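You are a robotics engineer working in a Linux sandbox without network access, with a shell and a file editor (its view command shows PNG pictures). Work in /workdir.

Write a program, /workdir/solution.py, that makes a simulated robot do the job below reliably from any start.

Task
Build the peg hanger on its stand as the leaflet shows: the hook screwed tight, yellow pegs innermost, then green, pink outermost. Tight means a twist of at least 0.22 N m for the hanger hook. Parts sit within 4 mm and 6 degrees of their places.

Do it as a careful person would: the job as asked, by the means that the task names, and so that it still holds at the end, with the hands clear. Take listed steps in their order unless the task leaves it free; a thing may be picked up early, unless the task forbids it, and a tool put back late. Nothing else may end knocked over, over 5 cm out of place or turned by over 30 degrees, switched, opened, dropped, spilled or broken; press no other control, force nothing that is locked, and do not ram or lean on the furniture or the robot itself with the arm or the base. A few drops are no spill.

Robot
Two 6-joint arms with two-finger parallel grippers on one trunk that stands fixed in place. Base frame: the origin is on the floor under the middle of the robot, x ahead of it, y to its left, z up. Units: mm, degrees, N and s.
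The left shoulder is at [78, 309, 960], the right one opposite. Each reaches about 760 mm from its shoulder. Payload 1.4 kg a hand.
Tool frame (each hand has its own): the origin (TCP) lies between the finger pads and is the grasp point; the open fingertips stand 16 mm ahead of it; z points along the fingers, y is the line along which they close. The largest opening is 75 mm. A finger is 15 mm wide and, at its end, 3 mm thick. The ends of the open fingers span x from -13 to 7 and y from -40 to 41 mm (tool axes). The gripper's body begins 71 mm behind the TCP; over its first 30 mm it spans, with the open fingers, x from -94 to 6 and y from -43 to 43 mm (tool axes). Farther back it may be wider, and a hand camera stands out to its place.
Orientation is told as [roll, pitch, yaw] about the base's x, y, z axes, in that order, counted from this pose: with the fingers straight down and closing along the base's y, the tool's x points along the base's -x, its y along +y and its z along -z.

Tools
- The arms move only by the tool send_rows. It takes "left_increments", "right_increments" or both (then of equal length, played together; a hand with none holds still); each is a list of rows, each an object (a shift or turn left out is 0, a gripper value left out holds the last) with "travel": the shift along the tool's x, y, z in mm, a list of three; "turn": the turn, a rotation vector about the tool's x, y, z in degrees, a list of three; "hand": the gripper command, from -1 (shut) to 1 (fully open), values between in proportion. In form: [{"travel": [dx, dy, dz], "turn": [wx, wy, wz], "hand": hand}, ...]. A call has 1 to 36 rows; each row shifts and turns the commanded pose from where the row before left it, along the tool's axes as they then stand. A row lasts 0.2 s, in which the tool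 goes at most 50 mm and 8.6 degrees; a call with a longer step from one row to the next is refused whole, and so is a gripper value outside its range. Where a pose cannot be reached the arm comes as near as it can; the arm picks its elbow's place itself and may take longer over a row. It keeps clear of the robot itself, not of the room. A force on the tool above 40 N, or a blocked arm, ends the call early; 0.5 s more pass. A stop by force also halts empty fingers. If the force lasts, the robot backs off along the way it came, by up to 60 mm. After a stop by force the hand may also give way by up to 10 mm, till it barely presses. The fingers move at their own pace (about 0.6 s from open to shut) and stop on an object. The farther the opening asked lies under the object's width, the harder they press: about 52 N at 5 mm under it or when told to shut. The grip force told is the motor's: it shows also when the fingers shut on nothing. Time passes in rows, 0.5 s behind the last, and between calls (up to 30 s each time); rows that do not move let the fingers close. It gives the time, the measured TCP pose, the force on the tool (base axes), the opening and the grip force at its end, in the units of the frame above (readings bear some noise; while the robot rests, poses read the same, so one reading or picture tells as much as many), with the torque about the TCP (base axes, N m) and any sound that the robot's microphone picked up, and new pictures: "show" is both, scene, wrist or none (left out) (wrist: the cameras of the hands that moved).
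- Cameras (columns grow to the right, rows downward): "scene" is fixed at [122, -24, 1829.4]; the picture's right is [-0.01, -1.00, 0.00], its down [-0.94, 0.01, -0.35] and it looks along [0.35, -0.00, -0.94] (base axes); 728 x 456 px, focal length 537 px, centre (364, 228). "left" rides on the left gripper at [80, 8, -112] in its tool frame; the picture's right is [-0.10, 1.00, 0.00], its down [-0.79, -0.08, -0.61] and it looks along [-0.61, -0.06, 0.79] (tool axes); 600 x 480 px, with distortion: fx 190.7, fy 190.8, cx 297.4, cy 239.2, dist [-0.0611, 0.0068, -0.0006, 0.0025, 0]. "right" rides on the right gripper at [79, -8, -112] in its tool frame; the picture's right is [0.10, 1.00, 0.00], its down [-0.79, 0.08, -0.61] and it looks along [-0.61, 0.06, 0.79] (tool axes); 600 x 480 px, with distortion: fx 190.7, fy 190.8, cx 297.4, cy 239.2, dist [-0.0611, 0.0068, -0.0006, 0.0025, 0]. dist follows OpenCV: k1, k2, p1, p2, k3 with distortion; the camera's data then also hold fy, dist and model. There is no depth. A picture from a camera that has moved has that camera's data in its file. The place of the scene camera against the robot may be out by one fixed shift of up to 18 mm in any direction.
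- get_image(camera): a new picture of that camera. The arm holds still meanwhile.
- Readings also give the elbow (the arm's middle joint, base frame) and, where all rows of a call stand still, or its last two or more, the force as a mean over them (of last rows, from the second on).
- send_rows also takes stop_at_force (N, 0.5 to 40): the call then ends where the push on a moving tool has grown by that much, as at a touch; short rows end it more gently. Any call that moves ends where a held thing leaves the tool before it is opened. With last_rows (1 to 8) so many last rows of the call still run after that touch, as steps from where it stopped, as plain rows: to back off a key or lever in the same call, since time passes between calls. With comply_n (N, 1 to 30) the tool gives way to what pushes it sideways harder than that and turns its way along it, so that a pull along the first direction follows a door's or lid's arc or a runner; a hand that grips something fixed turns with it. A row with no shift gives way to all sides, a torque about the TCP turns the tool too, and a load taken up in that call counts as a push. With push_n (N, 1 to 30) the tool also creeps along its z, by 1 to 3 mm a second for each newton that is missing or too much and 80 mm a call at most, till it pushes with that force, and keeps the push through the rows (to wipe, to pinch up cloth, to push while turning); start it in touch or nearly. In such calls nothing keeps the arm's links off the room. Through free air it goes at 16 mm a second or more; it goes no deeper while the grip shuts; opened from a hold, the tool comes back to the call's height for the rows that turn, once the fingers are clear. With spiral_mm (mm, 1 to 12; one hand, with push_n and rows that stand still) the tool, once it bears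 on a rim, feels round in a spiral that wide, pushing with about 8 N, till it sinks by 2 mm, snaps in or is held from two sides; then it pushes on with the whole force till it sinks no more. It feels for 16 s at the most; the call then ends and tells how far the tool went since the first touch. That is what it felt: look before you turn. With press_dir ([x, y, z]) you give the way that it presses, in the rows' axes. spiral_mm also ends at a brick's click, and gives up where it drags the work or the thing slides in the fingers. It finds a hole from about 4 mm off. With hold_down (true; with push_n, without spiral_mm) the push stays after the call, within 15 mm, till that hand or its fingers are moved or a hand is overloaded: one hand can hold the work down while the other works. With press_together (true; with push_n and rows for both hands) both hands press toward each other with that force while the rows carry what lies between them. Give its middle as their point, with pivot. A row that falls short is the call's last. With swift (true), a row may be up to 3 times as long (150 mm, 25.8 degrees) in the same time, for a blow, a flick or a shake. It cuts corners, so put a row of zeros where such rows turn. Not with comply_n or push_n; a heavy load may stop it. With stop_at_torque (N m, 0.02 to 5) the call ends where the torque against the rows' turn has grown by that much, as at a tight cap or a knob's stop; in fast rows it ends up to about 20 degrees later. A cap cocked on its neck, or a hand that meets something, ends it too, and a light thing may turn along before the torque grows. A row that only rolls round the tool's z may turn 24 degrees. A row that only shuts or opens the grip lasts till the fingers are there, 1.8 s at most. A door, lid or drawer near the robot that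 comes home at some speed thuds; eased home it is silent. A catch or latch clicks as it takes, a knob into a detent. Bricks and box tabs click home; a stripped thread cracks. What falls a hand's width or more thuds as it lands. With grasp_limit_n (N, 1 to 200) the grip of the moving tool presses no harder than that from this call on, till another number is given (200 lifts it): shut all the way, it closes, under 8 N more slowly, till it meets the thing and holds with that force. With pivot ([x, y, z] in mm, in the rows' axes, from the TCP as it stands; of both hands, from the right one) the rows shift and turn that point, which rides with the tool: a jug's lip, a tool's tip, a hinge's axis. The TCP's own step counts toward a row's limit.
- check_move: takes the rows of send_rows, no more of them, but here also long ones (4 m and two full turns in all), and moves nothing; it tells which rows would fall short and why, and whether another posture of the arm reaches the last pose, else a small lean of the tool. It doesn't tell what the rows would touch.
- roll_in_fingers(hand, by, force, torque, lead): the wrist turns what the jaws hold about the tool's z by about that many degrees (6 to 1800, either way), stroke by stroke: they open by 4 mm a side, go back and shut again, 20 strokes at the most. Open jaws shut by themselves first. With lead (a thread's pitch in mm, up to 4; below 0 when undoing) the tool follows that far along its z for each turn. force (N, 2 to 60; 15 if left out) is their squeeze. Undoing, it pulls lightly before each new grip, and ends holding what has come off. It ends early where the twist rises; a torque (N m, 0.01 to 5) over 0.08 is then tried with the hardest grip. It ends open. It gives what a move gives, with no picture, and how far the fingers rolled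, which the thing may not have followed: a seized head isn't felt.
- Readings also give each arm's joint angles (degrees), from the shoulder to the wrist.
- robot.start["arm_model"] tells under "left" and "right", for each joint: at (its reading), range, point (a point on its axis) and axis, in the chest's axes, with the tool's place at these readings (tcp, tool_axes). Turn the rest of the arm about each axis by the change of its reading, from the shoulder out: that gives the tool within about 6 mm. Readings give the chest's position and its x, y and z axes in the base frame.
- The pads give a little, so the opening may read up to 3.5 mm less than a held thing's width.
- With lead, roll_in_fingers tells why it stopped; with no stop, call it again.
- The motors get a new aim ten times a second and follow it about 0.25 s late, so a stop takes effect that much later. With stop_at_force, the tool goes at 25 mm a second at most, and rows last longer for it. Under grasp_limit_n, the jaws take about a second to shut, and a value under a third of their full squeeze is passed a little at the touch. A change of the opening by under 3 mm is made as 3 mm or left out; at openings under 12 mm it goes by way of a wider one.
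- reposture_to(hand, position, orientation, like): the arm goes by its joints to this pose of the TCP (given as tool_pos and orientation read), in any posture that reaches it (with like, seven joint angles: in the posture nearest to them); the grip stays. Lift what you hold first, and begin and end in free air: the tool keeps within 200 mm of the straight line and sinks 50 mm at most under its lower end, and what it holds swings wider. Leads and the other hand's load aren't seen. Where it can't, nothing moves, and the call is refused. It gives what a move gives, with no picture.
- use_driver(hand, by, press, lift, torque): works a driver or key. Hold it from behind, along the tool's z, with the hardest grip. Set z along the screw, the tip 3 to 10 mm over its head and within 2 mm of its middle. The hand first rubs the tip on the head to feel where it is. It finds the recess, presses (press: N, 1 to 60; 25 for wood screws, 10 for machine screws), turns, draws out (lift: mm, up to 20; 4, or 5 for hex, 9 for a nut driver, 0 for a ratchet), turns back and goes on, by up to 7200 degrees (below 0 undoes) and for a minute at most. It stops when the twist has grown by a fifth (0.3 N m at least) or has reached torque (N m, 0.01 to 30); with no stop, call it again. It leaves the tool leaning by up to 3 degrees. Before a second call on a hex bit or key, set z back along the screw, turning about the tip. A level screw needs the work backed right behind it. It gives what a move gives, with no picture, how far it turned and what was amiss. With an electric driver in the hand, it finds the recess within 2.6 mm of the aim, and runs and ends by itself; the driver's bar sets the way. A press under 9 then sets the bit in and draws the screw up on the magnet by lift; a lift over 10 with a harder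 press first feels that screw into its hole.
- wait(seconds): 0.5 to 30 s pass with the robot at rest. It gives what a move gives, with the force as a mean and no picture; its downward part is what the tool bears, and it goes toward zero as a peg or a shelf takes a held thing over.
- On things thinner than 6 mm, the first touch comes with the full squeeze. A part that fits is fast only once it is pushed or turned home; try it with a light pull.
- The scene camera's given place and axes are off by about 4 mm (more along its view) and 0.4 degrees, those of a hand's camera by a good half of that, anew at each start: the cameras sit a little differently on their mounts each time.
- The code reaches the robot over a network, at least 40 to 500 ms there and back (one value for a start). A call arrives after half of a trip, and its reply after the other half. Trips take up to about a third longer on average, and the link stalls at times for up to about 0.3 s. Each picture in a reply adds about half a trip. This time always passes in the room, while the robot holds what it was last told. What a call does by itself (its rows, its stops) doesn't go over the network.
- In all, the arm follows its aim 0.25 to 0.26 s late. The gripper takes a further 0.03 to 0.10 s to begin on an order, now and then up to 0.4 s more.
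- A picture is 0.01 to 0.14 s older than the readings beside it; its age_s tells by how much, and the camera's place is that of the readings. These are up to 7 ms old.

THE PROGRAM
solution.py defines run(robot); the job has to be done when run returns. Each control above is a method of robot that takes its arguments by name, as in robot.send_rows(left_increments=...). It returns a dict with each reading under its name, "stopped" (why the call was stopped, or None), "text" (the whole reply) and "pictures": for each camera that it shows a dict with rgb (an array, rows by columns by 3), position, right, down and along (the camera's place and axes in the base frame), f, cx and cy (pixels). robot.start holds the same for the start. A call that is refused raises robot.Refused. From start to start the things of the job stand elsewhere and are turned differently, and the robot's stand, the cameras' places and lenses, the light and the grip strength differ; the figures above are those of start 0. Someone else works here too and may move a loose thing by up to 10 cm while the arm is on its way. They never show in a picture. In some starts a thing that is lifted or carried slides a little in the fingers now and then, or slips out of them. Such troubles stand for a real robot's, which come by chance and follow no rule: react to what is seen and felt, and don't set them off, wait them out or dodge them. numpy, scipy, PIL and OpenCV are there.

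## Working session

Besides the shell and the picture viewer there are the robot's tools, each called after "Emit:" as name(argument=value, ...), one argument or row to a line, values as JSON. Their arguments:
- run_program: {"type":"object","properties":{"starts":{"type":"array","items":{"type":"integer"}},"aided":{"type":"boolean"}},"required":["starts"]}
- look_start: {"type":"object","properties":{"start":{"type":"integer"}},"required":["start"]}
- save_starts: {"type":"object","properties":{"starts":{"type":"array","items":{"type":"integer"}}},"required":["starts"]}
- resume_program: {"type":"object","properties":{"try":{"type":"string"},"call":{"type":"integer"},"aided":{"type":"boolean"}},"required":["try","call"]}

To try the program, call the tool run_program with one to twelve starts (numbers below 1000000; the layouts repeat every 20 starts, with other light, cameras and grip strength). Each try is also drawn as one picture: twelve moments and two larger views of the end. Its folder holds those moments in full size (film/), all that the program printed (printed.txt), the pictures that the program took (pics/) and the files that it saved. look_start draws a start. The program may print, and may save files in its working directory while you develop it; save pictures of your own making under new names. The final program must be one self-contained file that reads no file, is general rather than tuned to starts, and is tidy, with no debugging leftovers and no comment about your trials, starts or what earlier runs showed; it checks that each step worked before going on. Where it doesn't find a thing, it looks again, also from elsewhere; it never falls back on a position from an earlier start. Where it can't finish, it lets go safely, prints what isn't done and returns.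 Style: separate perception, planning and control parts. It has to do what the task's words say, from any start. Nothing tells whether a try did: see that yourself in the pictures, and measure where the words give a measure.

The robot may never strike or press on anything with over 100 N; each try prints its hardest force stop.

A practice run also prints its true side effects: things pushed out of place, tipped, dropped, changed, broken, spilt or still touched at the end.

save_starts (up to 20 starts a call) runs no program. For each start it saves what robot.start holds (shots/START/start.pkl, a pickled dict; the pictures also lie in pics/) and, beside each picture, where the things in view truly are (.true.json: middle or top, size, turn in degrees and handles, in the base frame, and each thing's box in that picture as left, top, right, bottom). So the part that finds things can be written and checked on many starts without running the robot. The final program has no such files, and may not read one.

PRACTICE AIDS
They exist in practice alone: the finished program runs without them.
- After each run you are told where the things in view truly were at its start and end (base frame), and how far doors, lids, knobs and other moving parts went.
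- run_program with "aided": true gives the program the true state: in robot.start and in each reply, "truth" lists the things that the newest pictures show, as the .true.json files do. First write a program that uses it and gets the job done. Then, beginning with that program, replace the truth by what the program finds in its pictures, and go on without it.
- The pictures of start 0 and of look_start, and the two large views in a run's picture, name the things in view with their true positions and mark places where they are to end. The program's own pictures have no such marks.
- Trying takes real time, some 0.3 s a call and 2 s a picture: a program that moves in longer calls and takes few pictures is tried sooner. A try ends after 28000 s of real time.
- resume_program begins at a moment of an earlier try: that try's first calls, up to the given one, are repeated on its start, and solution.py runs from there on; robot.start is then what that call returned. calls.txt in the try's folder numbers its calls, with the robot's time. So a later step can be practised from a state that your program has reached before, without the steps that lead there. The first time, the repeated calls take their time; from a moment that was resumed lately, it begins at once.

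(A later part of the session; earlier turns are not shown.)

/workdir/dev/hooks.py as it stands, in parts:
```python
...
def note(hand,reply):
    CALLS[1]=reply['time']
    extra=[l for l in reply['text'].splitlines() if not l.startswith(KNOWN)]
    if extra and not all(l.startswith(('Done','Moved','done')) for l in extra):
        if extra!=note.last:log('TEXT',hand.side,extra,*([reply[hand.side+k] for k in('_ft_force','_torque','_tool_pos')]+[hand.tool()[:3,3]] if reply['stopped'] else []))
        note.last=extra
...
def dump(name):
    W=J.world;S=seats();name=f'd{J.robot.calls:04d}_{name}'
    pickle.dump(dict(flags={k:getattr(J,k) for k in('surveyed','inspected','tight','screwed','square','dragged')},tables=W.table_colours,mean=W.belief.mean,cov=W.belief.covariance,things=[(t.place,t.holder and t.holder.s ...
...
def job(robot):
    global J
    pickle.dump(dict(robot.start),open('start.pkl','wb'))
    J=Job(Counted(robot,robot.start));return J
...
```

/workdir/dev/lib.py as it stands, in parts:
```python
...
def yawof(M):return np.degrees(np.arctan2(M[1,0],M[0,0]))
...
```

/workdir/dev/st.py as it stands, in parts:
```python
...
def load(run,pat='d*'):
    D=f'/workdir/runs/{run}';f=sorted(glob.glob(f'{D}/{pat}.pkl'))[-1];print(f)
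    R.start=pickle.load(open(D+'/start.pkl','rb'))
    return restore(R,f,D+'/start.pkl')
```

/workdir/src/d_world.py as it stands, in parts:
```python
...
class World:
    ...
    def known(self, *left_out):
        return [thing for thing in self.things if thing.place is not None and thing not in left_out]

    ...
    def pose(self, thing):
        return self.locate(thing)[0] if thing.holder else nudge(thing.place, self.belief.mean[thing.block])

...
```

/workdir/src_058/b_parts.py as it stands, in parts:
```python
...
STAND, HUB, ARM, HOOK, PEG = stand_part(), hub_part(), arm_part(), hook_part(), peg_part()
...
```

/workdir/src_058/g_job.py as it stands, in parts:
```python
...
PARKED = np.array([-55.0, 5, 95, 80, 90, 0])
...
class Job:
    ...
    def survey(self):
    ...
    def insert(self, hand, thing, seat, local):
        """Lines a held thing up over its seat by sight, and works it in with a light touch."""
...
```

Emit:
run_program(
  starts=[244,245,246,247,248,249,250,259,48213,130577,702354,915880],
)

```text
start 244: the program ran to its end; ended at 2416 s after 880 calls; force stops 0; side effects: none; picture: runs/061_start244/film.png
truly, at the start (base frame, mm): hanger hub middle [689.0, 192.0, 765.0], turned -118.0 degrees; hanger arm middle [410.0, 333.0, 761.0], turned -123.0 degrees; hanger arm middle [452.0, 305.0, 761.0], turned -123.0 degrees; hanger arm middle [494.0, 278.0, 761.0], turned -123.0 degrees; hanger arm middle [535.0, 251.0, 761.0], turned -123.0 degrees; hanging peg middle [510.0, -369.0, 797.0], turned -90.0 degrees; hanging peg middle [460.0, -231.0, 797.0], turned -90.0 degrees; hanging peg middle [460.0, -369.0, 797.0], turned -90.0 degrees; hanging peg middle [560.0, -369.0, 797.0], turned -90.0 degrees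; hanging peg middle [460.0, -323.0, 797.0], turned -90.0 degrees; hanging peg middle [510.0, -277.0, 797.0], turned -90.0 degrees; hanging peg middle [560.0, -231.0, 797.0], turned -90.0 degrees; hanging peg middle [510.0, -231.0, 797.0], turned -90.0 degrees; hanging peg middle [560.0, -277.0, 797.0], turned -90.0 degrees; hanging peg middle [560.0, -323.0, 797.0], turned -90.0 degrees; hanging peg middle [460.0, -277.0, 797.0], turned -90.0 degrees
truly, at the end (base frame, mm): hanger hub middle [535.0, 0.0, 850.0], turned -135.0 degrees; hanger arm middle [597.0, -63.0, 848.0], turned -46.0 degrees; hanger arm middle [598.0, 61.0, 848.0], turned 44.0 degrees; hanger arm middle [473.0, -62.0, 848.0], turned -135.0 degrees; hanger arm middle [473.0, 62.0, 848.0], turned 135.0 degrees; hanging peg middle [583.0, -50.0, 830.0], turned -110.0 degrees; hanging peg middle [584.0, 47.0, 830.0], turned -83.0 degrees; hanging peg middle [486.0, -47.0, 830.0], turned -74.0 degrees; hanging peg middle [487.0, 48.0, 830.0], turned -70.0 degrees; hanging peg middle [458.0, -76.0, 830.0], turned -73.0 degrees; hanging peg middle [611.0, -77.0, 830.0], turned -78.0 degrees; hanging peg middle [459.0, 76.0, 830.0], turned -104.0 degrees; hanging peg middle [613.0, 75.0, 830.0], turned -120.0 degrees; hanging peg middle [431.0, 104.0, 830.0], turned -124.0 degrees; hanging peg middle [638.0, -106.0, 830.0], turned -107.0 degrees; hanging peg middle [641.0, 103.0, 830.0], turned -91.0 degrees

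start 245: the program ran to its end; ended at 2343 s after 818 calls; force stops 0; side effects: none; picture: runs/061_start245/film.png
truly, at the start (base frame, mm): hanger hub middle [651.0, 237.0, 765.0], turned -115.0 degrees; hanger arm middle [398.0, 186.0, 761.0], turned -54.0 degrees; hanger arm middle [438.0, 216.0, 761.0], turned -54.0 degrees; hanger arm middle [479.0, 245.0, 761.0], turned -54.0 degrees; hanger arm middle [519.0, 275.0, 761.0], turned -54.0 degrees; hanging peg middle [510.0, -369.0, 797.0], turned -90.0 degrees; hanging peg middle [460.0, -231.0, 797.0], turned -90.0 degrees; hanging peg middle [460.0, -369.0, 797.0], turned -90.0 degrees; hanging peg middle [560.0, -369.0, 797.0], turned -90.0 degrees; hanging peg middle [460.0, -323.0, 797.0], turned -90.0 degrees; hanging peg middle [510.0, -277.0, 797.0], turned -90.0 degrees; hanging peg middle [560.0, -231.0, 797.0], turned -90.0 degrees; hanging peg middle [510.0, -231.0, 797.0], turned -90.0 degrees; hanging peg middle [560.0, -277.0, 797.0], turned -90.0 degrees; hanging peg middle [560.0, -323.0, 797.0], turned -90.0 degrees; hanging peg middle [460.0, -277.0, 797.0], turned -90.0 degrees
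truly, at the end (base frame, mm): hanger hub middle [535.0, 0.0, 850.0], turned -135.0 degrees; hanger arm middle [473.0, 62.0, 848.0], turned 135.0 degrees; hanger arm middle [597.0, 63.0, 848.0], turned 45.0 degrees; hanger arm middle [473.0, -62.0, 848.0], turned -135.0 degrees; hanger arm middle [598.0, -62.0, 848.0], turned -45.0 degrees; hanging peg middle [584.0, -48.0, 830.0], turned -107.0 degrees; hanging peg middle [583.0, 48.0, 830.0], turned -87.0 degrees; hanging peg middle [487.0, 48.0, 830.0], turned -68.0 degrees; hanging peg middle [487.0, -48.0, 830.0], turned -115.0 degrees; hanging peg middle [458.0, 76.0, 830.0], turned -92.0 degrees; hanging peg middle [612.0, -76.0, 830.0], turned -116.0 degrees; hanging peg middle [459.0, -76.0, 830.0], turned -50.0 degrees; hanging peg middle [611.0, 77.0, 830.0], turned -98.0 degrees; hanging peg middle [431.0, -104.0, 830.0], turned -86.0 degrees; hanging peg middle [640.0, -104.0, 830.0], turned -107.0 degrees; hanging peg middle [639.0, 106.0, 830.0], turned -105.0 degrees

start 246: the program ran to its end; ended at 2123 s after 794 calls; force stops 0; side effects: none; picture: runs/061_start246/film.png
truly, at the start (base frame, mm): hanger hub middle [682.0, 204.0, 765.0], turned -54.0 degrees; hanger arm middle [413.0, 324.0, 761.0], turned -80.0 degrees; hanger arm middle [462.0, 332.0, 761.0], turned -80.0 degrees; hanger arm middle [511.0, 341.0, 761.0], turned -80.0 degrees; hanger arm middle [561.0, 349.0, 761.0], turned -80.0 degrees; hanging peg middle [510.0, -369.0, 797.0], turned -90.0 degrees; hanging peg middle [460.0, -231.0, 797.0], turned -90.0 degrees; hanging peg middle [460.0, -369.0, 797.0], turned -90.0 degrees; hanging peg middle [560.0, -369.0, 797.0], turned -90.0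 degrees; hanging peg middle [460.0, -323.0, 797.0], turned -90.0 degrees; hanging peg middle [510.0, -277.0, 797.0], turned -90.0 degrees; hanging peg middle [560.0, -231.0, 797.0], turned -90.0 degrees; hanging peg middle [510.0, -231.0, 797.0], turned -90.0 degrees; hanging peg middle [560.0, -277.0, 797.0], turned -90.0 degrees; hanging peg middle [560.0, -323.0, 797.0], turned -90.0 degrees; hanging peg middle [460.0, -277.0, 797.0], turned -90.0 degrees
truly, at the end (base frame, mm): hanger hub middle [535.0, 0.0, 850.0], turned -134.0 degrees; hanger arm middle [596.0, 63.0, 848.0], turned 46.0 degrees; hanger arm middle [472.0, 61.0, 848.0], turned 136.0 degrees; hanger arm middle [598.0, -61.0, 848.0], turned -44.0 degrees; hanger arm middle [473.0, -63.0, 848.0], turned -135.0 degrees; hanging peg middle [584.0, -47.0, 830.0], turned -75.0 degrees; hanging peg middle [583.0, 49.0, 830.0], turned -91.0 degrees; hanging peg middle [486.0, 48.0, 830.0], turned -78.0 degrees; hanging peg middle [487.0, -49.0, 830.0], turned -105.0 degrees; hanging peg middle [613.0, -75.0, 830.0], turned -28.0 degrees; hanging peg middle [457.0, 76.0, 830.0], turned -13.0 degrees; hanging peg middle [458.0, -77.0, 830.0], turned -48.0 degrees; hanging peg middle [610.0, 77.0, 830.0], turned -101.0 degrees; hanging peg middle [428.0, 103.0, 830.0], turned -74.0 degrees; hanging peg middle [641.0, -103.0, 830.0], turned -77.0 degrees; hanging peg middle [638.0, 106.0, 830.0], turned -104.0 degrees

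start 247: the program ran to its end; ended at 1529 s after 425 calls; force stops 0; side effects: none; picture: runs/061_start247/film.png
truly, at the start (base frame, mm): hanger hub middle [668.0, 192.0, 765.0], turned -52.0 degrees; hanger arm middle [408.0, 336.0, 761.0], turned -118.0 degrees; hanger arm middle [452.0, 312.0, 761.0], turned -118.0 degrees; hanger arm middle [496.0, 288.0, 761.0], turned -118.0 degrees; hanger arm middle [540.0, 265.0, 761.0], turned -118.0 degrees; hanging peg middle [510.0, -369.0, 797.0], turned -90.0 degrees; hanging peg middle [460.0, -231.0, 797.0], turned -90.0 degrees; hanging peg middle [460.0, -369.0, 797.0], turned -90.0 degrees; hanging peg middle [560.0, -369.0, 797.0], turned -90.0 degrees; hanging peg middle [460.0, -323.0, 797.0], turned -90.0 degrees; hanging peg middle [510.0, -277.0, 797.0], turned -90.0 degrees; hanging peg middle [560.0, -231.0, 797.0], turned -90.0 degrees; hanging peg middle [510.0, -231.0, 797.0], turned -90.0 degrees; hanging peg middle [560.0, -277.0, 797.0], turned -90.0 degrees; hanging peg middle [560.0, -323.0, 797.0], turned -90.0 degrees; hanging peg middle [460.0, -277.0, 797.0], turned -90.0 degrees
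truly, at the end (base frame, mm): hanger hub middle [535.0, 0.0, 850.0], turned -135.0 degrees; hanger arm middle [597.0, -62.0, 846.0], turned -45.0 degrees; hanger arm middle [472.0, -62.0, 846.0], turned -135.0 degrees; hanger arm middle [597.0, 62.0, 846.0], turned 45.0 degrees; hanger arm middle [473.0, 62.0, 846.0], turned 135.0 degrees; hanging peg middle [510.0, -369.0, 797.0], turned -90.0 degrees; hanging peg middle [460.0, -231.0, 797.0], turned -90.0 degrees; hanging peg middle [460.0, -369.0, 797.0], turned -90.0 degrees; hanging peg middle [560.0, -369.0, 797.0], turned -90.0 degrees; hanging peg middle [460.0, -323.0, 797.0], turned -90.0 degrees; hanging peg middle [510.0, -277.0, 797.0], turned -90.0 degrees; hanging peg middle [560.0, -231.0, 797.0], turned -90.0 degrees; hanging peg middle [510.0, -231.0, 797.0], turned -90.0 degrees; hanging peg middle [560.0, -277.0, 797.0], turned -90.0 degrees; hanging peg middle [560.0, -323.0, 797.0], turned -90.0 degrees; hanging peg middle [460.0, -277.0, 797.0], turned -90.0 degrees
Cannot put the hook on the hub: no way to bring the white hook to its place.
Not done: put the hook on the hub
Not done: screw the hook tight
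Not done: hang the yellow pegs
Not done: hang the green pegs
Not done: hang the pink pegs
Not done: set the hanger square

start 248: the program ran to its end; ended at 2897 s after 1012 calls; force stops 0; side effects: none; picture: runs/061_start248/film.png
truly, at the start (base frame, mm): hanger hub middle [698.0, 226.0, 765.0], turned -108.0 degrees; hanger arm middle [379.0, 240.0, 761.0], turned -67.0 degrees; hanger arm middle [425.0, 260.0, 761.0], turned -67.0 degrees; hanger arm middle [471.0, 279.0, 761.0], turned -67.0 degrees; hanger arm middle [517.0, 299.0, 761.0], turned -67.0 degrees; hanging peg middle [510.0, -369.0, 797.0], turned -90.0 degrees; hanging peg middle [460.0, -231.0, 797.0], turned -90.0 degrees; hanging peg middle [460.0, -369.0, 797.0], turned -90.0 degrees; hanging peg middle [560.0, -369.0, 797.0], turned -90.0 degrees; hanging peg middle [460.0, -323.0, 797.0], turned -90.0 degrees; hanging peg middle [510.0, -277.0, 797.0], turned -90.0 degrees; hanging peg middle [560.0, -231.0, 797.0], turned -90.0 degrees; hanging peg middle [510.0, -231.0, 797.0], turned -90.0 degrees; hanging peg middle [560.0, -277.0, 797.0], turned -90.0 degrees; hanging peg middle [560.0, -323.0, 797.0], turned -90.0 degrees; hanging peg middle [460.0, -277.0, 797.0], turned -90.0 degrees
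truly, at the end (base frame, mm): hanger hub middle [535.0, 0.0, 850.0], turned -133.0 degrees; hanger arm middle [474.0, -63.0, 848.0], turned -134.0 degrees; hanger arm middle [596.0, 64.0, 848.0], turned 46.0 degrees; hanger arm middle [598.0, -61.0, 848.0], turned -45.0 degrees; hanger arm middle [472.0, 61.0, 848.0], turned 135.0 degrees; hanging peg middle [584.0, -48.0, 830.0], turned -102.0 degrees; hanging peg middle [582.0, 49.0, 830.0], turned -89.0 degrees; hanging peg middle [487.0, 47.0, 830.0], turned -110.0 degrees; hanging peg middle [488.0, -49.0, 830.0], turned -123.0 degrees; hanging peg middle [459.0, 76.0, 830.0], turned -101.0 degrees; hanging peg middle [460.0, -78.0, 830.0], turned -87.0 degrees; hanging peg middle [613.0, -76.0, 830.0], turned -118.0 degrees; hanging peg middle [610.0, 78.0, 830.0], turned -118.0 degrees; hanging peg middle [431.0, 104.0, 830.0], turned -134.0 degrees; hanging peg middle [641.0, -104.0, 830.0], turned -124.0 degrees; hanging peg middle [638.0, 108.0, 830.0], turned -90.0 degrees

start 249: the program ran to its end; ended at 2219 s after 819 calls; force stops 0; side effects: none; picture: runs/061_start249/film.png
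truly, at the start (base frame, mm): hanger hub middle [718.0, 238.0, 765.0], turned -112.0 degrees; hanger arm middle [402.0, 309.0, 761.0], turned -117.0 degrees; hanger arm middle [446.0, 286.0, 761.0], turned -117.0 degrees; hanger arm middle [491.0, 263.0, 761.0], turned -117.0 degrees; hanger arm middle [535.0, 240.0, 761.0], turned -117.0 degrees; hanging peg middle [510.0, -369.0, 797.0], turned -90.0 degrees; hanging peg middle [460.0, -231.0, 797.0], turned -90.0 degrees; hanging peg middle [460.0, -369.0, 797.0], turned -90.0 degrees; hanging peg middle [560.0, -369.0, 797.0], turned -90.0 degrees; hanging peg middle [460.0, -323.0, 797.0], turned -90.0 degrees; hanging peg middle [510.0, -277.0, 797.0], turned -90.0 degrees; hanging peg middle [560.0, -231.0, 797.0], turned -90.0 degrees; hanging peg middle [510.0, -231.0, 797.0], turned -90.0 degrees; hanging peg middle [560.0, -277.0, 797.0], turned -90.0 degrees; hanging peg middle [560.0, -323.0, 797.0], turned -90.0 degrees; hanging peg middle [460.0, -277.0, 797.0], turned -90.0 degrees
truly, at the end (base frame, mm): hanger hub middle [535.0, 0.0, 850.0], turned -134.0 degrees; hanger arm middle [597.0, -62.0, 848.0], turned -45.0 degrees; hanger arm middle [473.0, -62.0, 848.0], turned -135.0 degrees; hanger arm middle [597.0, 62.0, 848.0], turned 45.0 degrees; hanger arm middle [471.0, 61.0, 848.0], turned 136.0 degrees; hanging peg middle [582.0, -48.0, 830.0], turned -60.0 degrees; hanging peg middle [583.0, 48.0, 830.0], turned -89.0 degrees; hanging peg middle [486.0, 47.0, 830.0], turned -76.0 degrees; hanging peg middle [486.0, -49.0, 830.0], turned -105.0 degrees; hanging peg middle [611.0, -77.0, 830.0], turned -15.0 degrees; hanging peg middle [458.0, -76.0, 830.0], turned -29.0 degrees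; hanging peg middle [457.0, 75.0, 830.0], turned -89.0 degrees; hanging peg middle [611.0, 77.0, 830.0], turned -103.0 degrees; hanging peg middle [431.0, -106.0, 830.0], turned -73.0 degrees; hanging peg middle [639.0, -105.0, 830.0], turned -105.0 degrees; hanging peg middle [639.0, 106.0, 830.0], turned -105.0 degrees

start 250: the program ran to its end; ended at 2147 s after 784 calls; force stops 0; side effects: none; picture: runs/061_start250/film.png
truly, at the start (base frame, mm): hanger hub middle [536.0, 104.0, 765.0], turned -84.0 degrees; hanger arm middle [394.0, 306.0, 761.0], turned -85.0 degrees; hanger arm middle [444.0, 310.0, 761.0], turned -85.0 degrees; hanger arm middle [493.0, 314.0, 761.0], turned -85.0 degrees; hanger arm middle [543.0, 318.0, 761.0], turned -85.0 degrees; hanging peg middle [510.0, -369.0, 797.0], turned -90.0 degrees; hanging peg middle [460.0, -231.0, 797.0], turned -90.0 degrees; hanging peg middle [460.0, -369.0, 797.0], turned -90.0 degrees; hanging peg middle [560.0, -369.0, 797.0], turned -90.0 degrees; hanging peg middle [460.0, -323.0, 797.0], turned -90.0 degrees; hanging peg middle [510.0, -277.0, 797.0], turned -90.0 degrees; hanging peg middle [560.0, -231.0, 797.0], turned -90.0 degrees; hanging peg middle [510.0, -231.0, 797.0], turned -90.0 degrees; hanging peg middle [560.0, -277.0, 797.0], turned -90.0 degrees; hanging peg middle [560.0, -323.0, 797.0], turned -90.0 degrees; hanging peg middle [460.0, -277.0, 797.0], turned -90.0 degrees
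truly, at the end (base frame, mm): hanger hub middle [535.0, 0.0, 850.0], turned -134.0 degrees; hanger arm middle [474.0, -63.0, 848.0], turned -134.0 degrees; hanger arm middle [597.0, 63.0, 848.0], turned 46.0 degrees; hanger arm middle [472.0, 61.0, 848.0], turned 136.0 degrees; hanger arm middle [598.0, -62.0, 848.0], turned -45.0 degrees; hanging peg middle [584.0, -48.0, 830.0], turned -63.0 degrees; hanging peg middle [582.0, 48.0, 830.0], turned -106.0 degrees; hanging peg middle [486.0, 47.0, 830.0], turned -75.0 degrees; hanging peg middle [487.0, -49.0, 830.0], turned -55.0 degrees; hanging peg middle [458.0, 75.0, 830.0], turned -89.0 degrees; hanging peg middle [612.0, -76.0, 830.0], turned -149.0 degrees; hanging peg middle [460.0, -77.0, 830.0], turned -75.0 degrees; hanging peg middle [610.0, 78.0, 830.0], turned -102.0 degrees; hanging peg middle [432.0, -106.0, 830.0], turned -121.0 degrees; hanging peg middle [429.0, 103.0, 830.0], turned -91.0 degrees; hanging peg middle [639.0, 106.0, 830.0], turned -87.0 degrees

start 259: the program ran to its end; ended at 2391 s after 850 calls; force stops 0; side effects: none; picture: runs/061_start259/film.png
truly, at the start (base frame, mm): hanger hub middle [692.0, 205.0, 765.0], turned -109.0 degrees; hanger arm middle [409.0, 189.0, 761.0], turned -51.0 degrees; hanger arm middle [448.0, 220.0, 761.0], turned -51.0 degrees; hanger arm middle [486.0, 252.0, 761.0], turned -51.0 degrees; hanger arm middle [525.0, 284.0, 761.0], turned -51.0 degrees; hanging peg middle [510.0, -369.0, 797.0], turned -90.0 degrees; hanging peg middle [460.0, -231.0, 797.0], turned -90.0 degrees; hanging peg middle [460.0, -369.0, 797.0], turned -90.0 degrees; hanging peg middle [560.0, -369.0, 797.0], turned -90.0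 degrees; hanging peg middle [460.0, -323.0, 797.0], turned -90.0 degrees; hanging peg middle [510.0, -277.0, 797.0], turned -90.0 degrees; hanging peg middle [560.0, -231.0, 797.0], turned -90.0 degrees; hanging peg middle [510.0, -231.0, 797.0], turned -90.0 degrees; hanging peg middle [560.0, -277.0, 797.0], turned -90.0 degrees; hanging peg middle [560.0, -323.0, 797.0], turned -90.0 degrees; hanging peg middle [460.0, -277.0, 797.0], turned -90.0 degrees
truly, at the end (base frame, mm): hanger hub middle [535.0, 0.0, 850.0], turned -135.0 degrees; hanger arm middle [597.0, 62.0, 848.0], turned 45.0 degrees; hanger arm middle [474.0, 63.0, 848.0], turned 134.0 degrees; hanger arm middle [472.0, -62.0, 848.0], turned -135.0 degrees; hanger arm middle [597.0, -62.0, 848.0], turned -45.0 degrees; hanging peg middle [583.0, -48.0, 830.0], turned -63.0 degrees; hanging peg middle [583.0, 48.0, 830.0], turned -91.0 degrees; hanging peg middle [487.0, 48.0, 830.0], turned -106.0 degrees; hanging peg middle [486.0, -47.0, 830.0], turned -127.0 degrees; hanging peg middle [457.0, -76.0, 830.0], turned -91.0 degrees; hanging peg middle [459.0, 77.0, 830.0], turned -54.0 degrees; hanging peg middle [611.0, -77.0, 830.0], turned -74.0 degrees; hanging peg middle [612.0, 76.0, 830.0], turned -103.0 degrees; hanging peg middle [638.0, -105.0, 830.0], turned -61.0 degrees; hanging peg middle [430.0, -103.0, 830.0], turned -123.0 degrees; hanging peg middle [640.0, 105.0, 830.0], turned -90.0 degrees

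start 48213: the program ran to its end; ended at 2413 s after 769 calls; force stops 0; side effects: none; picture: runs/061_start48213/film.png
truly, at the start (base frame, mm): hanger hub middle [691.0, 239.0, 765.0], turned -93.0 degrees; hanger arm middle [400.0, 203.0, 761.0], turned -74.0 degrees; hanger arm middle [448.0, 217.0, 761.0], turned -74.0 degrees; hanger arm middle [496.0, 231.0, 761.0], turned -74.0 degrees; hanger arm middle [544.0, 245.0, 761.0], turned -74.0 degrees; hanging peg middle [510.0, -369.0, 797.0], turned -90.0 degrees; hanging peg middle [460.0, -231.0, 797.0], turned -90.0 degrees; hanging peg middle [460.0, -369.0, 797.0], turned -90.0 degrees; hanging peg middle [560.0, -369.0, 797.0], turned -90.0 degrees; hanging peg middle [460.0, -323.0, 797.0], turned -90.0 degrees; hanging peg middle [510.0, -277.0, 797.0], turned -90.0 degrees; hanging peg middle [560.0, -231.0, 797.0], turned -90.0 degrees; hanging peg middle [510.0, -231.0, 797.0], turned -90.0 degrees; hanging peg middle [560.0, -277.0, 797.0], turned -90.0 degrees; hanging peg middle [560.0, -323.0, 797.0], turned -90.0 degrees; hanging peg middle [460.0, -277.0, 797.0], turned -90.0 degrees
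truly, at the end (base frame, mm): hanger hub middle [535.0, 0.0, 850.0], turned -134.0 degrees; hanger arm middle [474.0, -63.0, 848.0], turned -134.0 degrees; hanger arm middle [597.0, 62.0, 848.0], turned 45.0 degrees; hanger arm middle [599.0, -60.0, 848.0], turned -43.0 degrees; hanger arm middle [472.0, 61.0, 848.0], turned 136.0 degrees; hanging peg middle [486.0, 47.0, 830.0], turned -109.0 degrees; hanging peg middle [583.0, 48.0, 830.0], turned -93.0 degrees; hanging peg middle [487.0, -48.0, 830.0], turned -87.0 degrees; hanging peg middle [585.0, -46.0, 830.0], turned -103.0 degrees; hanging peg middle [460.0, -77.0, 830.0], turned -151.0 degrees; hanging peg middle [458.0, 75.0, 830.0], turned -89.0 degrees; hanging peg middle [614.0, -74.0, 830.0], turned -103.0 degrees; hanging peg middle [611.0, 76.0, 830.0], turned -106.0 degrees; hanging peg middle [428.0, 103.0, 830.0], turned -74.0 degrees; hanging peg middle [643.0, -101.0, 830.0], turned -138.0 degrees; hanging peg middle [640.0, 105.0, 830.0], turned -105.0 degrees

start 130577: the program ran to its end; ended at 2463 s after 932 calls; force stops 0; side effects: none; picture: runs/061_start130577/film.png
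truly, at the start (base frame, mm): hanger hub middle [782.0, 181.0, 765.0], turned -89.0 degrees; hanger arm middle [372.0, 231.0, 761.0], turned -111.0 degrees; hanger arm middle [418.0, 213.0, 761.0], turned -111.0 degrees; hanger arm middle [465.0, 195.0, 761.0], turned -111.0 degrees; hanger arm middle [512.0, 177.0, 761.0], turned -111.0 degrees; hanging peg middle [510.0, -369.0, 797.0], turned -90.0 degrees; hanging peg middle [460.0, -231.0, 797.0], turned -90.0 degrees; hanging peg middle [460.0, -369.0, 797.0], turned -90.0 degrees; hanging peg middle [560.0, -369.0, 797.0], turned -90.0 degrees; hanging peg middle [460.0, -323.0, 797.0], turned -90.0 degrees; hanging peg middle [510.0, -277.0, 797.0], turned -90.0 degrees; hanging peg middle [560.0, -231.0, 797.0], turned -90.0 degrees; hanging peg middle [510.0, -231.0, 797.0], turned -90.0 degrees; hanging peg middle [560.0, -277.0, 797.0], turned -90.0 degrees; hanging peg middle [560.0, -323.0, 797.0], turned -90.0 degrees; hanging peg middle [460.0, -277.0, 797.0], turned -90.0 degrees
truly, at the end (base frame, mm): hanger hub middle [535.0, 0.0, 850.0], turned -134.0 degrees; hanger arm middle [472.0, 61.0, 848.0], turned 136.0 degrees; hanger arm middle [597.0, 63.0, 848.0], turned 45.0 degrees; hanger arm middle [474.0, -63.0, 848.0], turned -134.0 degrees; hanger arm middle [598.0, -62.0, 848.0], turned -45.0 degrees; hanging peg middle [583.0, -48.0, 830.0], turned -90.0 degrees; hanging peg middle [584.0, 49.0, 830.0], turned -90.0 degrees; hanging peg middle [488.0, -48.0, 830.0], turned -90.0 degrees; hanging peg middle [486.0, 47.0, 830.0], turned -56.0 degrees; hanging peg middle [459.0, -77.0, 830.0], turned -69.0 degrees; hanging peg middle [613.0, -76.0, 830.0], turned -11.0 degrees;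 hanging peg middle [457.0, 75.0, 830.0], turned -105.0 degrees; hanging peg middle [611.0, 77.0, 830.0], turned -109.0 degrees; hanging peg middle [429.0, 103.0, 830.0], turned -94.0 degrees; hanging peg middle [640.0, -104.0, 830.0], turned -122.0 degrees; hanging peg middle [639.0, 105.0, 830.0], turned -100.0 degrees

start 702354: the program ran to its end; ended at 2360 s after 869 calls; force stops 0; side effects: none; picture: runs/061_start702354/film.png
truly, at the start (base frame, mm): hanger hub middle [695.0, 260.0, 765.0], turned -82.0 degrees; hanger arm middle [384.0, 160.0, 761.0], turned -67.0 degrees; hanger arm middle [430.0, 180.0, 761.0], turned -67.0 degrees; hanger arm middle [477.0, 199.0, 761.0], turned -67.0 degrees; hanger arm middle [523.0, 218.0, 761.0], turned -67.0 degrees; hanging peg middle [510.0, -369.0, 797.0], turned -90.0 degrees; hanging peg middle [460.0, -231.0, 797.0], turned -90.0 degrees; hanging peg middle [460.0, -369.0, 797.0], turned -90.0 degrees; hanging peg middle [560.0, -369.0, 797.0], turned -90.0 degrees; hanging peg middle [460.0, -323.0, 797.0], turned -90.0 degrees; hanging peg middle [510.0, -277.0, 797.0], turned -90.0 degrees; hanging peg middle [560.0, -231.0, 797.0], turned -90.0 degrees; hanging peg middle [510.0, -231.0, 797.0], turned -90.0 degrees; hanging peg middle [560.0, -277.0, 797.0], turned -90.0 degrees; hanging peg middle [560.0, -323.0, 797.0], turned -90.0 degrees; hanging peg middle [460.0, -277.0, 797.0], turned -90.0 degrees
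truly, at the end (base frame, mm): hanger hub middle [535.0, 0.0, 850.0], turned -134.0 degrees; hanger arm middle [597.0, 63.0, 848.0], turned 46.0 degrees; hanger arm middle [600.0, -58.0, 848.0], turned -41.0 degrees; hanger arm middle [475.0, -63.0, 848.0], turned -133.0 degrees; hanger arm middle [472.0, 61.0, 848.0], turned 136.0 degrees; hanging peg middle [586.0, -45.0, 830.0], turned -88.0 degrees; hanging peg middle [582.0, 49.0, 830.0], turned -89.0 degrees; hanging peg middle [485.0, 47.0, 830.0], turned -75.0 degrees; hanging peg middle [488.0, -49.0, 830.0], turned -96.0 degrees; hanging peg middle [461.0, -78.0, 830.0], turned -29.0 degrees; hanging peg middle [457.0, 75.0, 830.0], turned -8.0 degrees; hanging peg middle [616.0, -72.0, 830.0], turned -40.0 degrees; hanging peg middle [610.0, 78.0, 830.0], turned -103.0 degrees; hanging peg middle [434.0, -107.0, 830.0], turned -87.0 degrees; hanging peg middle [428.0, 103.0, 830.0], turned -119.0 degrees; hanging peg middle [638.0, 106.0, 830.0], turned -104.0 degrees

start 915880: the program ran to its end; ended at 2304 s after 798 calls; force stops 0; side effects: none; picture: runs/061_start915880/film.png
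truly, at the start (base frame, mm): hanger hub middle [551.0, 158.0, 765.0], turned -94.0 degrees; hanger arm middle [414.0, 295.0, 761.0], turned -74.0 degrees; hanger arm middle [462.0, 308.0, 761.0], turned -74.0 degrees; hanger arm middle [510.0, 322.0, 761.0], turned -74.0 degrees; hanger arm middle [558.0, 336.0, 761.0], turned -74.0 degrees; hanging peg middle [510.0, -369.0, 797.0], turned -90.0 degrees; hanging peg middle [460.0, -231.0, 797.0], turned -90.0 degrees; hanging peg middle [460.0, -369.0, 797.0], turned -90.0 degrees; hanging peg middle [560.0, -369.0, 797.0], turned -90.0 degrees; hanging peg middle [460.0, -323.0, 797.0], turned -90.0 degrees; hanging peg middle [510.0, -277.0, 797.0], turned -90.0 degrees; hanging peg middle [560.0, -231.0, 797.0], turned -90.0 degrees; hanging peg middle [510.0, -231.0, 797.0], turned -90.0 degrees; hanging peg middle [560.0, -277.0, 797.0], turned -90.0 degrees; hanging peg middle [560.0, -323.0, 797.0], turned -90.0 degrees; hanging peg middle [460.0, -277.0, 797.0], turned -90.0 degrees
truly, at the end (base frame, mm): hanger hub middle [535.0, 0.0, 850.0], turned -135.0 degrees; hanger arm middle [598.0, 61.0, 848.0], turned 45.0 degrees; hanger arm middle [472.0, -62.0, 848.0], turned -136.0 degrees; hanger arm middle [598.0, -61.0, 848.0], turned -44.0 degrees; hanger arm middle [472.0, 61.0, 848.0], turned 136.0 degrees; hanging peg middle [583.0, -47.0, 830.0], turned -105.0 degrees; hanging peg middle [584.0, 47.0, 830.0], turned -90.0 degrees; hanging peg middle [486.0, -47.0, 830.0], turned -72.0 degrees; hanging peg middle [486.0, 48.0, 830.0], turned -33.0 degrees; hanging peg middle [458.0, -75.0, 830.0], turned -73.0 degrees; hanging peg middle [613.0, -76.0, 830.0], turned -104.0 degrees; hanging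 peg middle [457.0, 75.0, 830.0], turned -62.0 degrees; hanging peg middle [612.0, 76.0, 830.0], turned -122.0 degrees; hanging peg middle [428.0, 103.0, 830.0], turned -64.0 degrees; hanging peg middle [641.0, -103.0, 830.0], turned -136.0 degrees; hanging peg middle [641.0, 104.0, 830.0], turned -107.0 degrees
```

```bash
cd /workdir; cmp solution.py solution_058.py && echo same; for d in runs/061_*; do echo "== $d $(cat $d/printed.txt | head -1)"; done; ls runs/061_start247/pics | tail -30 | tr '\n' ' '; ls runs/061_start247/film
```

```text
same
== runs/061_start130577 
== runs/061_start244 
== runs/061_start245 
== runs/061_start246 
== runs/061_start247 Cannot put the hook on the hub: no way to bring the white hook to its place.
== runs/061_start248 
== runs/061_start249 
== runs/061_start250 
== runs/061_start259 
== runs/061_start48213 
== runs/061_start702354 
== runs/061_start915880 
446_left.json 446_left.png 448_scene.json 448_scene.png 450_right.json 450_right.png 452_right.json 452_right.png 454_right.json 454_right.png 457_left.json 457_left.png 459_left.json 459_left.png 461_left.json 461_left.png 463_scene.json 463_scene.png 465_right.json 465_right.png 467_right.json 467_right.png 469_right.json 469_right.png 472_left.json 472_left.png 474_left.json 474_left.png 476_left.json 476_left.png 00_0s.png
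01_46s.png
02_101s.png
03_175s.png
04_291s.png
05_471s.png
06_735s.png
07_858s.png
08_980s.png
09_1101s.png
10_1285s.png
11_1529s.png
```

View /workdir/runs/061_start247/film.png

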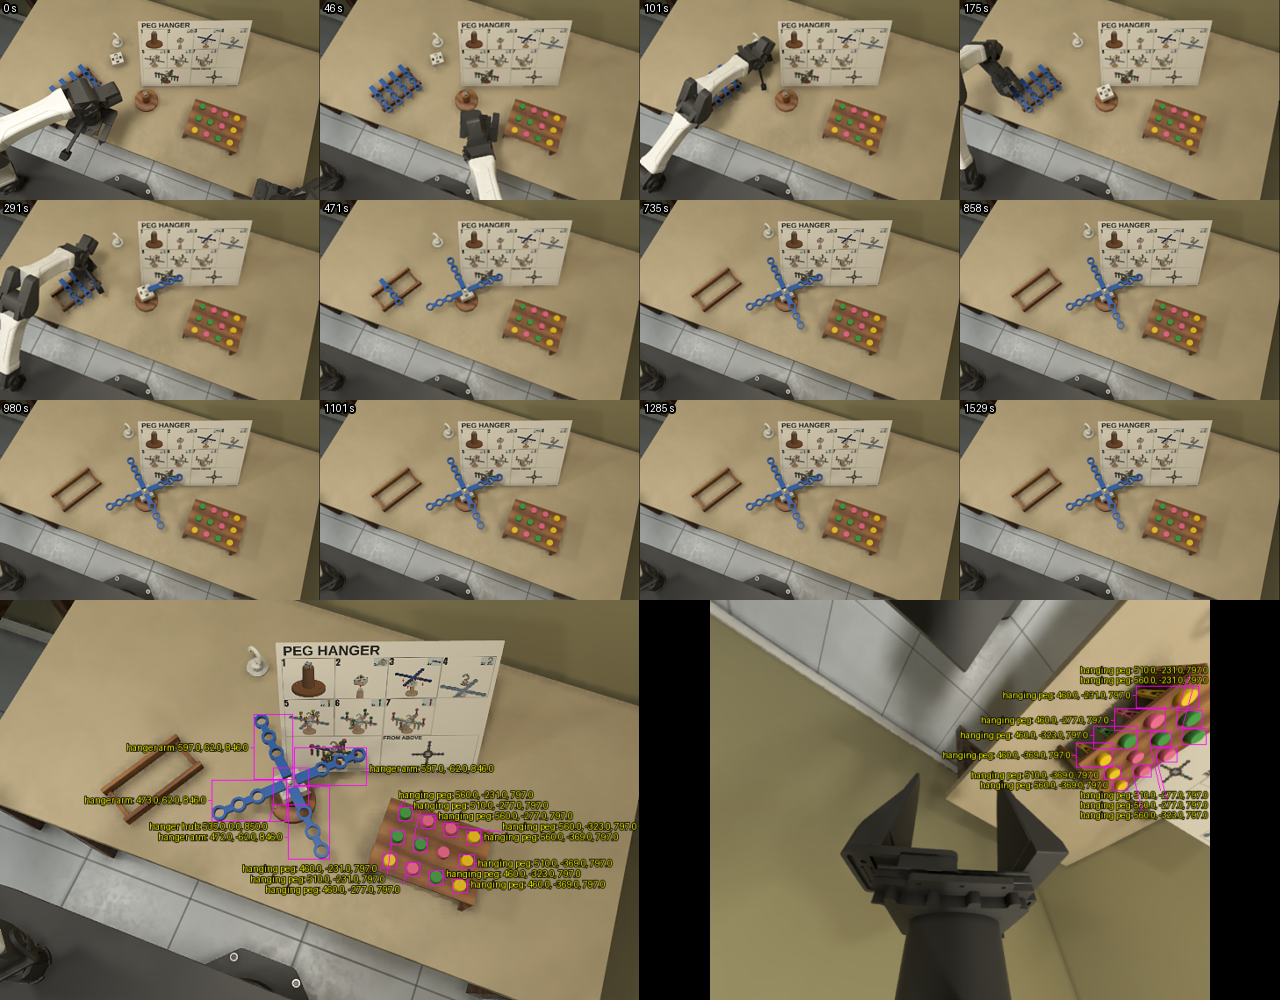

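```bash
cd /workdir && for d in $(ls -d runs/0[3-6]*_start* | awk -F start '$2%20==7'); do [ -f $d/log.txt ] && { echo == $d; grep -E "PLAN white hook|SETBACK.*hook|FOUND white hook" $d/log.txt | cut -c1-210 | head -4; }; done; ls runs/060_start227/*hook*pkl; cat dev/st.py; cat dev/lib.py
```

```text
== runs/030_start87
[629] PLAN white hook left -2.99 44 [753.87 225.53 739.86] [536.53  -2.66 874.81] True [ 0.83  0.22 -0.51]
== runs/032_start107
[592] PLAN white hook left -2.98 44 [752.2  227.13 739.11] [534.67  -0.77 874.85] True [ 0.83  0.22 -0.51]
== runs/033_start127
[680] PLAN white hook left -3.01 44 [752.5  225.78 738.75] [534.56  -1.61 874.71] True [ 0.83  0.22 -0.51]
== runs/041_start2087
[562] PLAN white hook left -2.96 44 [751.36 229.06 739.54] [534.52  -0.25 875.1 ] True [ 0.83  0.22 -0.51]
== runs/043_start147
[576] PLAN white hook left -2.90 44 [751.89 227.31 739.6 ] [535.03  -1.74 875.08] True [ 0.83  0.22 -0.51]
== runs/043_start2047
[629] PLAN white hook left -2.96 44 [752.89 226.87 739.77] [534.73  -1.17 874.69] True [ 0.83  0.22 -0.51]
== runs/058_start207
[548] PLAN white hook left -2.92 44 [751.35 230.23 739.7 ] [535.08   0.45 875.12] True [ 0.83  0.22 -0.51]
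[574] SETBACK the white hook is not in the fingers as it should be
[574] PLAN white hook left -2.82 44.80 [728.32 240.06 778.2 ] [535.34   0.45 875.15] True [ 0.83  0.21 -0.51]
== runs/060_start227
[664] PLAN white hook left -2.91 44 [752.6  229.25 739.64] [536.06  -0.   874.99] True [ 0.83  0.23 -0.51]
runs/060_start227/d0216_put_the_hook_on_the_hub_1.pkl
runs/060_start227/d0249_screw_the_hook_tight_1.pkl
"""usage: st.py run [dump glob]  -> J restored"""
import sys,os,glob;sys.path.insert(0,'/workdir/dev')
os.chdir('/tmp')
import hooks
from hooks import *
class R:
    Refused=Exception
def load(run,pat='d*'):
    D=f'/workdir/runs/{run}';f=sorted(glob.glob(f'{D}/{pat}.pkl'))[-1];print(f)
    R.start=pickle.load(open(D+'/start.pkl','rb'))
    return restore(R,f,D+'/start.pkl')
"""loads the source pieces into one namespace"""
import glob,sys,pickle,time
for _f in sorted(glob.glob('/workdir/src/[a-z]_*.py')):
    exec(compile(open(_f).read(),_f,'exec'),globals())
np.set_printoptions(suppress=True,linewidth=200,precision=2)
def overlay(view,items,sc=2,crop=None,screens=()):
    im=cv2.resize(view.image.astype(np.uint8),None,fx=sc,fy=sc,interpolation=cv2.INTER_CUBIC)
    for it in items:
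        part,M=it[:2];col=it[2] if len(it)>2 else (255,0,0)
        pts=Matcher(view,part,'blue',[s for s in screens if not(s[0] is part.body and np.allclose(s[1],M,atol=12))]).features(M).points
        for p in view.project(apply(M,pts)):cv2.circle(im,tuple(np.round(((p+.5)*sc-.5)*16).astype(int)),11,col,-1,cv2.LINE_AA,4)
    if view.camera!='scene':im=im[::-1,::-1]
    if crop:im=im[crop[1]*sc:crop[3]*sc,crop[0]*sc:crop[2]*sc]
    return np.ascontiguousarray(im)
def tile(ims,cols,out):
    from PIL import Image
    h=max(i.shape[0] for i in ims);w=max(i.shape[1] for i in ims);W=np.zeros((h*((len(ims)+cols-1)//cols),w*cols,3),np.uint8)
    for i,m in enumerate(ims):W[i//cols*h:i//cols*h+m.shape[0],i%cols*w:i%cols*w+m.shape[1]]=m
    Image.fromarray(W).save(out)
def yawof(M):return np.degrees(np.arctan2(M[1,0],M[0,0]))
PARTS={p.name:p for p in(STAND,HUB,ARM,HOOK,PEG,RACK,RAILS,LEAFLET)}
def loadview(f,usual=None):
    d=pickle.load(open(f,'rb'));P=d['pose']
    if 'jpg' in d:d['rgb']=cv2.imdecode(d['jpg'],1)
    v=View(d['camera'],dict(rgb=d['rgb'],f=d['focal'][0],fy=d['focal'][1],cx=d['middle'][0]+.5,cy=d['middle'][1]+.5,dist=d['dist'],right=P[:3,0],down=P[:3,1],along=P[:3,2],position=P[:3,3]),usual)
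    return v,d
def screens_of(d,skip):
    s=[(PARTS[n].body,M,-.15) for i,(n,c,M,h,u) in enumerate(d['things']) if i!=skip]
    for k,(t,o) in d['tools'].items():s+=[(b,m,1.5 if k==d['camera'] else 6) for b,m in hand_at(t,o)[:3 if k==d['camera'] else 4]]
    return s
def matcher_of(v,d,i):
    name,col=d['things'][i][:2]
    return Matcher(v,PARTS[name],col,screens_of(d,i),[(PARTS[n].body,M,2) for k,(n,c,M,h,u) in enumerate(d['things']) if k!=i and c==col])
```

```bash
cd /workdir && python3 - <<'E'
import glob,json
from PIL import Image
import numpy as np
fs=sorted(glob.glob('runs/061_start247/pics/*.png'),key=lambda f:int(f.split('/')[-1].split('_')[0]))
print(len(fs),[f.split('/')[-1][:-4] for f in fs[:14]])
print(open(fs[0][:-4]+'.json').read()[:600])
E
sed -n 1,30p runs/061_start247/calls.txt | tr '\n' ';'; cat dev/ed.py
```

```text
182 ['000_scene', '000_left', '000_right', '001_scene', '009_scene', '012_right', '015_right', '018_right', '023_left', '026_left', '029_left', '032_left', '035_left', '038_left']
{"position": [196.7, -187.3, 1843.3], "right": [0.3485, -0.9373, 0.0], "down": [-0.8873, -0.3299, -0.3223], "along": [0.3021, 0.1123, -0.9466], "f": 619.3, "cx": 364.0, "cy": 228.0, "age_s": 0.086}
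1 0.4 s get_image;2 10.5 s reposture_to;3 17.8 s send_rows;4 19.0 s reposture_to;5 23.8 s send_rows;6 24.4 s get_image;7 33.6 s send_rows;8 34.2 s get_image;9 39.7 s send_rows;10 40.3 s get_image;11 46.0 s send_rows;12 46.7 s get_image;13 56.0 s send_rows;14 61.9 s send_rows;15 62.5 s get_image;16 68.3 s send_rows;17 68.9 s get_image;18 75.1 s send_rows;19 75.6 s get_image;20 81.6 s send_rows;21 82.1 s get_image;22 86.7 s send_rows;23 87.2 s get_image;24 95.5 s send_rows;25 95.9 s get_image;26 101.5 s send_rows;27 102.1 s get_image;28 105.9 s send_rows;29 109.5 s send_rows;30 110.0 s get_image;def sub(f,a,b):
    f='/workdir/src/'+[x for x in __import__('os').listdir('/workdir/src') if x.startswith(f)][0]
    s=open(f).read();assert s.count(a)==1,(f,a,s.count(a));open(f,'w').write(s.replace(a,b))
def between_(f,a,b,new):
    f='/workdir/src/'+[x for x in __import__('os').listdir('/workdir/src') if x.startswith(f)][0]
    s=open(f).read();assert s.count(a)==1,(f,a,s.count(a));i=s.index(a);j=s.index(b,i+1) if b else len(s);open(f,'w').write(s[:i]+new+s[j:])
```

Emit:
save_starts(
  starts=[247,48213,702354],
)

```text
shots/247: start.pkl, pics/000_scene.true.json, pics/000_right.true.json, pics/000_left.true.json
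shots/48213: start.pkl, pics/000_scene.true.json, pics/000_right.true.json, pics/000_left.true.json
shots/702354: start.pkl, pics/000_scene.true.json, pics/000_right.true.json, pics/000_left.true.json
```

```bash
cd /workdir && cat runs/061_start247/pics/012_right.json; echo; cat > dev/rp.py <<'E'
"""replays the survey of a built run from its pictures: rp.py run start"""
import sys,os,glob,json;sys.path.insert(0,'/workdir/dev')
os.chdir('/tmp')
import hooks
from hooks import *
from PIL import Image
def picture(f):
    d=json.load(open(f[:-4]+'.json'));d['rgb']=np.array(Image.open(f).convert('RGB'));return d
def replay(run,start):
    fs=sorted(glob.glob(f'/workdir/runs/{run}_start{start}/pics/*.png'),key=lambda f:int(f.split('/')[-1].split('_')[0]))[3:]
    class R:
        Refused=Exception
        def get_image(camera):
            f=fs.pop(0);assert camera in f,(camera,f);return dict(pictures={camera:picture(f)})
    R.start=pickle.load(open(f'/workdir/shots/{start}/start.pkl','rb'))
    J=job(R);J.go=lambda *a:None;J.travel=lambda *a:None
    for h in J.hands.values():h.sweep=lambda *a,h=h:h.limb.note(PARKED)
    return J,fs
E
cat > /tmp/t1.py <<'E'
import sys;sys.path.insert(0,'/workdir/dev')
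from rp import *
J,fs=replay('061',247)
J.survey();W=J.world
for t in W.known():
    if t.part is not PEG:P=W.pose(t);print(t,P[:3,3],yawof(P),P[2,:3])
for k,l in W.limbs.items():print(k,W.belief.mean[l.offsets],W.belief.mean[l.shift],W.belief.mean[l.footing])
dump('survey')
E
time python3 /tmp/t1.py; cut -c1-250 /tmp/log.txt | head -20
```

```text
{"position": [242.0, -256.8, 1006.4], "right": [-0.0785, 0.9952, -0.0583], "down": [0.2896, 0.0787, 0.9539], "along": [0.954, 0.058, -0.2944], "f": 190.7, "cx": 297.4, "cy": 239.2, "fy": 190.8, "dist": [-0.0611, 0.0068, -0.0006, 0.0025, 0], "model": "radial", "age_s": 0.065}
white leaflet [ 662.6  -154.18  744.04] 20.32715059634264 [0.86 0.   0.51]
wood rack [ 506.39 -300.38  739.71] -0.3292369656078791 [-0.01 -0.    1.  ]
wood stand [532.6   -0.96 739.95] 44.03646997044319 [-0.  0.  1.]
white hub [666.05 191.13 739.37] -51.7471156155462 [0. 0. 1.]
white hook [752.19 226.76 739.44] 64.20234043462848 [0. 0. 1.]
wood rails [473.08 299.36 740.  ] -118.16179491976237 [0. 0. 1.]
blue arm [539.01 263.91 776.  ] -118.16189605982984 [0. 0. 1.]
blue arm [407.24 334.98 776.98] -118.24219146236597 [ 0. -0.  1.]
blue arm [495.03 287.48 776.36] -118.16742002503193 [0. 0. 1.]
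blue arm [451.06 311.09 776.67] -118.22302142509012 [0. 0. 1.]
left [-0.79  0.7   0.43  7.43 -1.23  0.59] [35.12 -1.28  1.56] [-0.35 -0.02  0.28  0.29 -0.24  0.  ]
right [-0.11  0.44 -0.17 -0.44 -0.62  2.99] [-2.91 -3.66  4.54] [-0.17 -0.09  0.24 -0.04 -0.27  0.  ]
   see #1 | peg 1.00/0.3/15 1.1 X0
[0] JUDGE yellow peg [0.39 0.35 0.01] 0.07 True
   see peg 0.97/0.4/23 0.9 X1
[0] JUDGE green peg [ 0.04  0.4  -0.01] 0.52 True
   see peg 1.00/0.3/14 1.5 X1
[0] JUDGE pink peg [ 0.1  -0.13  0.  ] 0.16 True
   see peg 0.97/0.4/17 1.7 X1
[0] JUDGE yellow peg [ 0.24 -0.23  0.01] 0.18 True
   see peg 1.00/0.2/15 1.0 X0
[0] JUDGE yellow peg [0.17 0.19 0.  ] 0.17 True
   see peg 1.00/0.2/15 1.1 X1
[0] JUDGE pink peg [-0.02  0.12 -0.01] 0.09 True
   see peg 1.00/0.4/20 0.5 X2
[0] JUDGE green peg [-0.31  0.23 -0.01] 0.76 True
   see peg 1.00/0.4/21 0.9 X2
[0] JUDGE green peg [-0.28  0.14 -0.01] 0.65 True
   see peg 1.00/0.2/15 0.4 X0
[0] JUDGE yellow peg [-0.06  0.26 -0.01] 0.14 True
   see peg 1.00/0.2/14 0.9 X1
[0] JUDGE pink peg [ 0.06 -0.01  0.  ] 0.23 True
real	0m19.492s
user	0m24.610s
sys	0m0.822s
```

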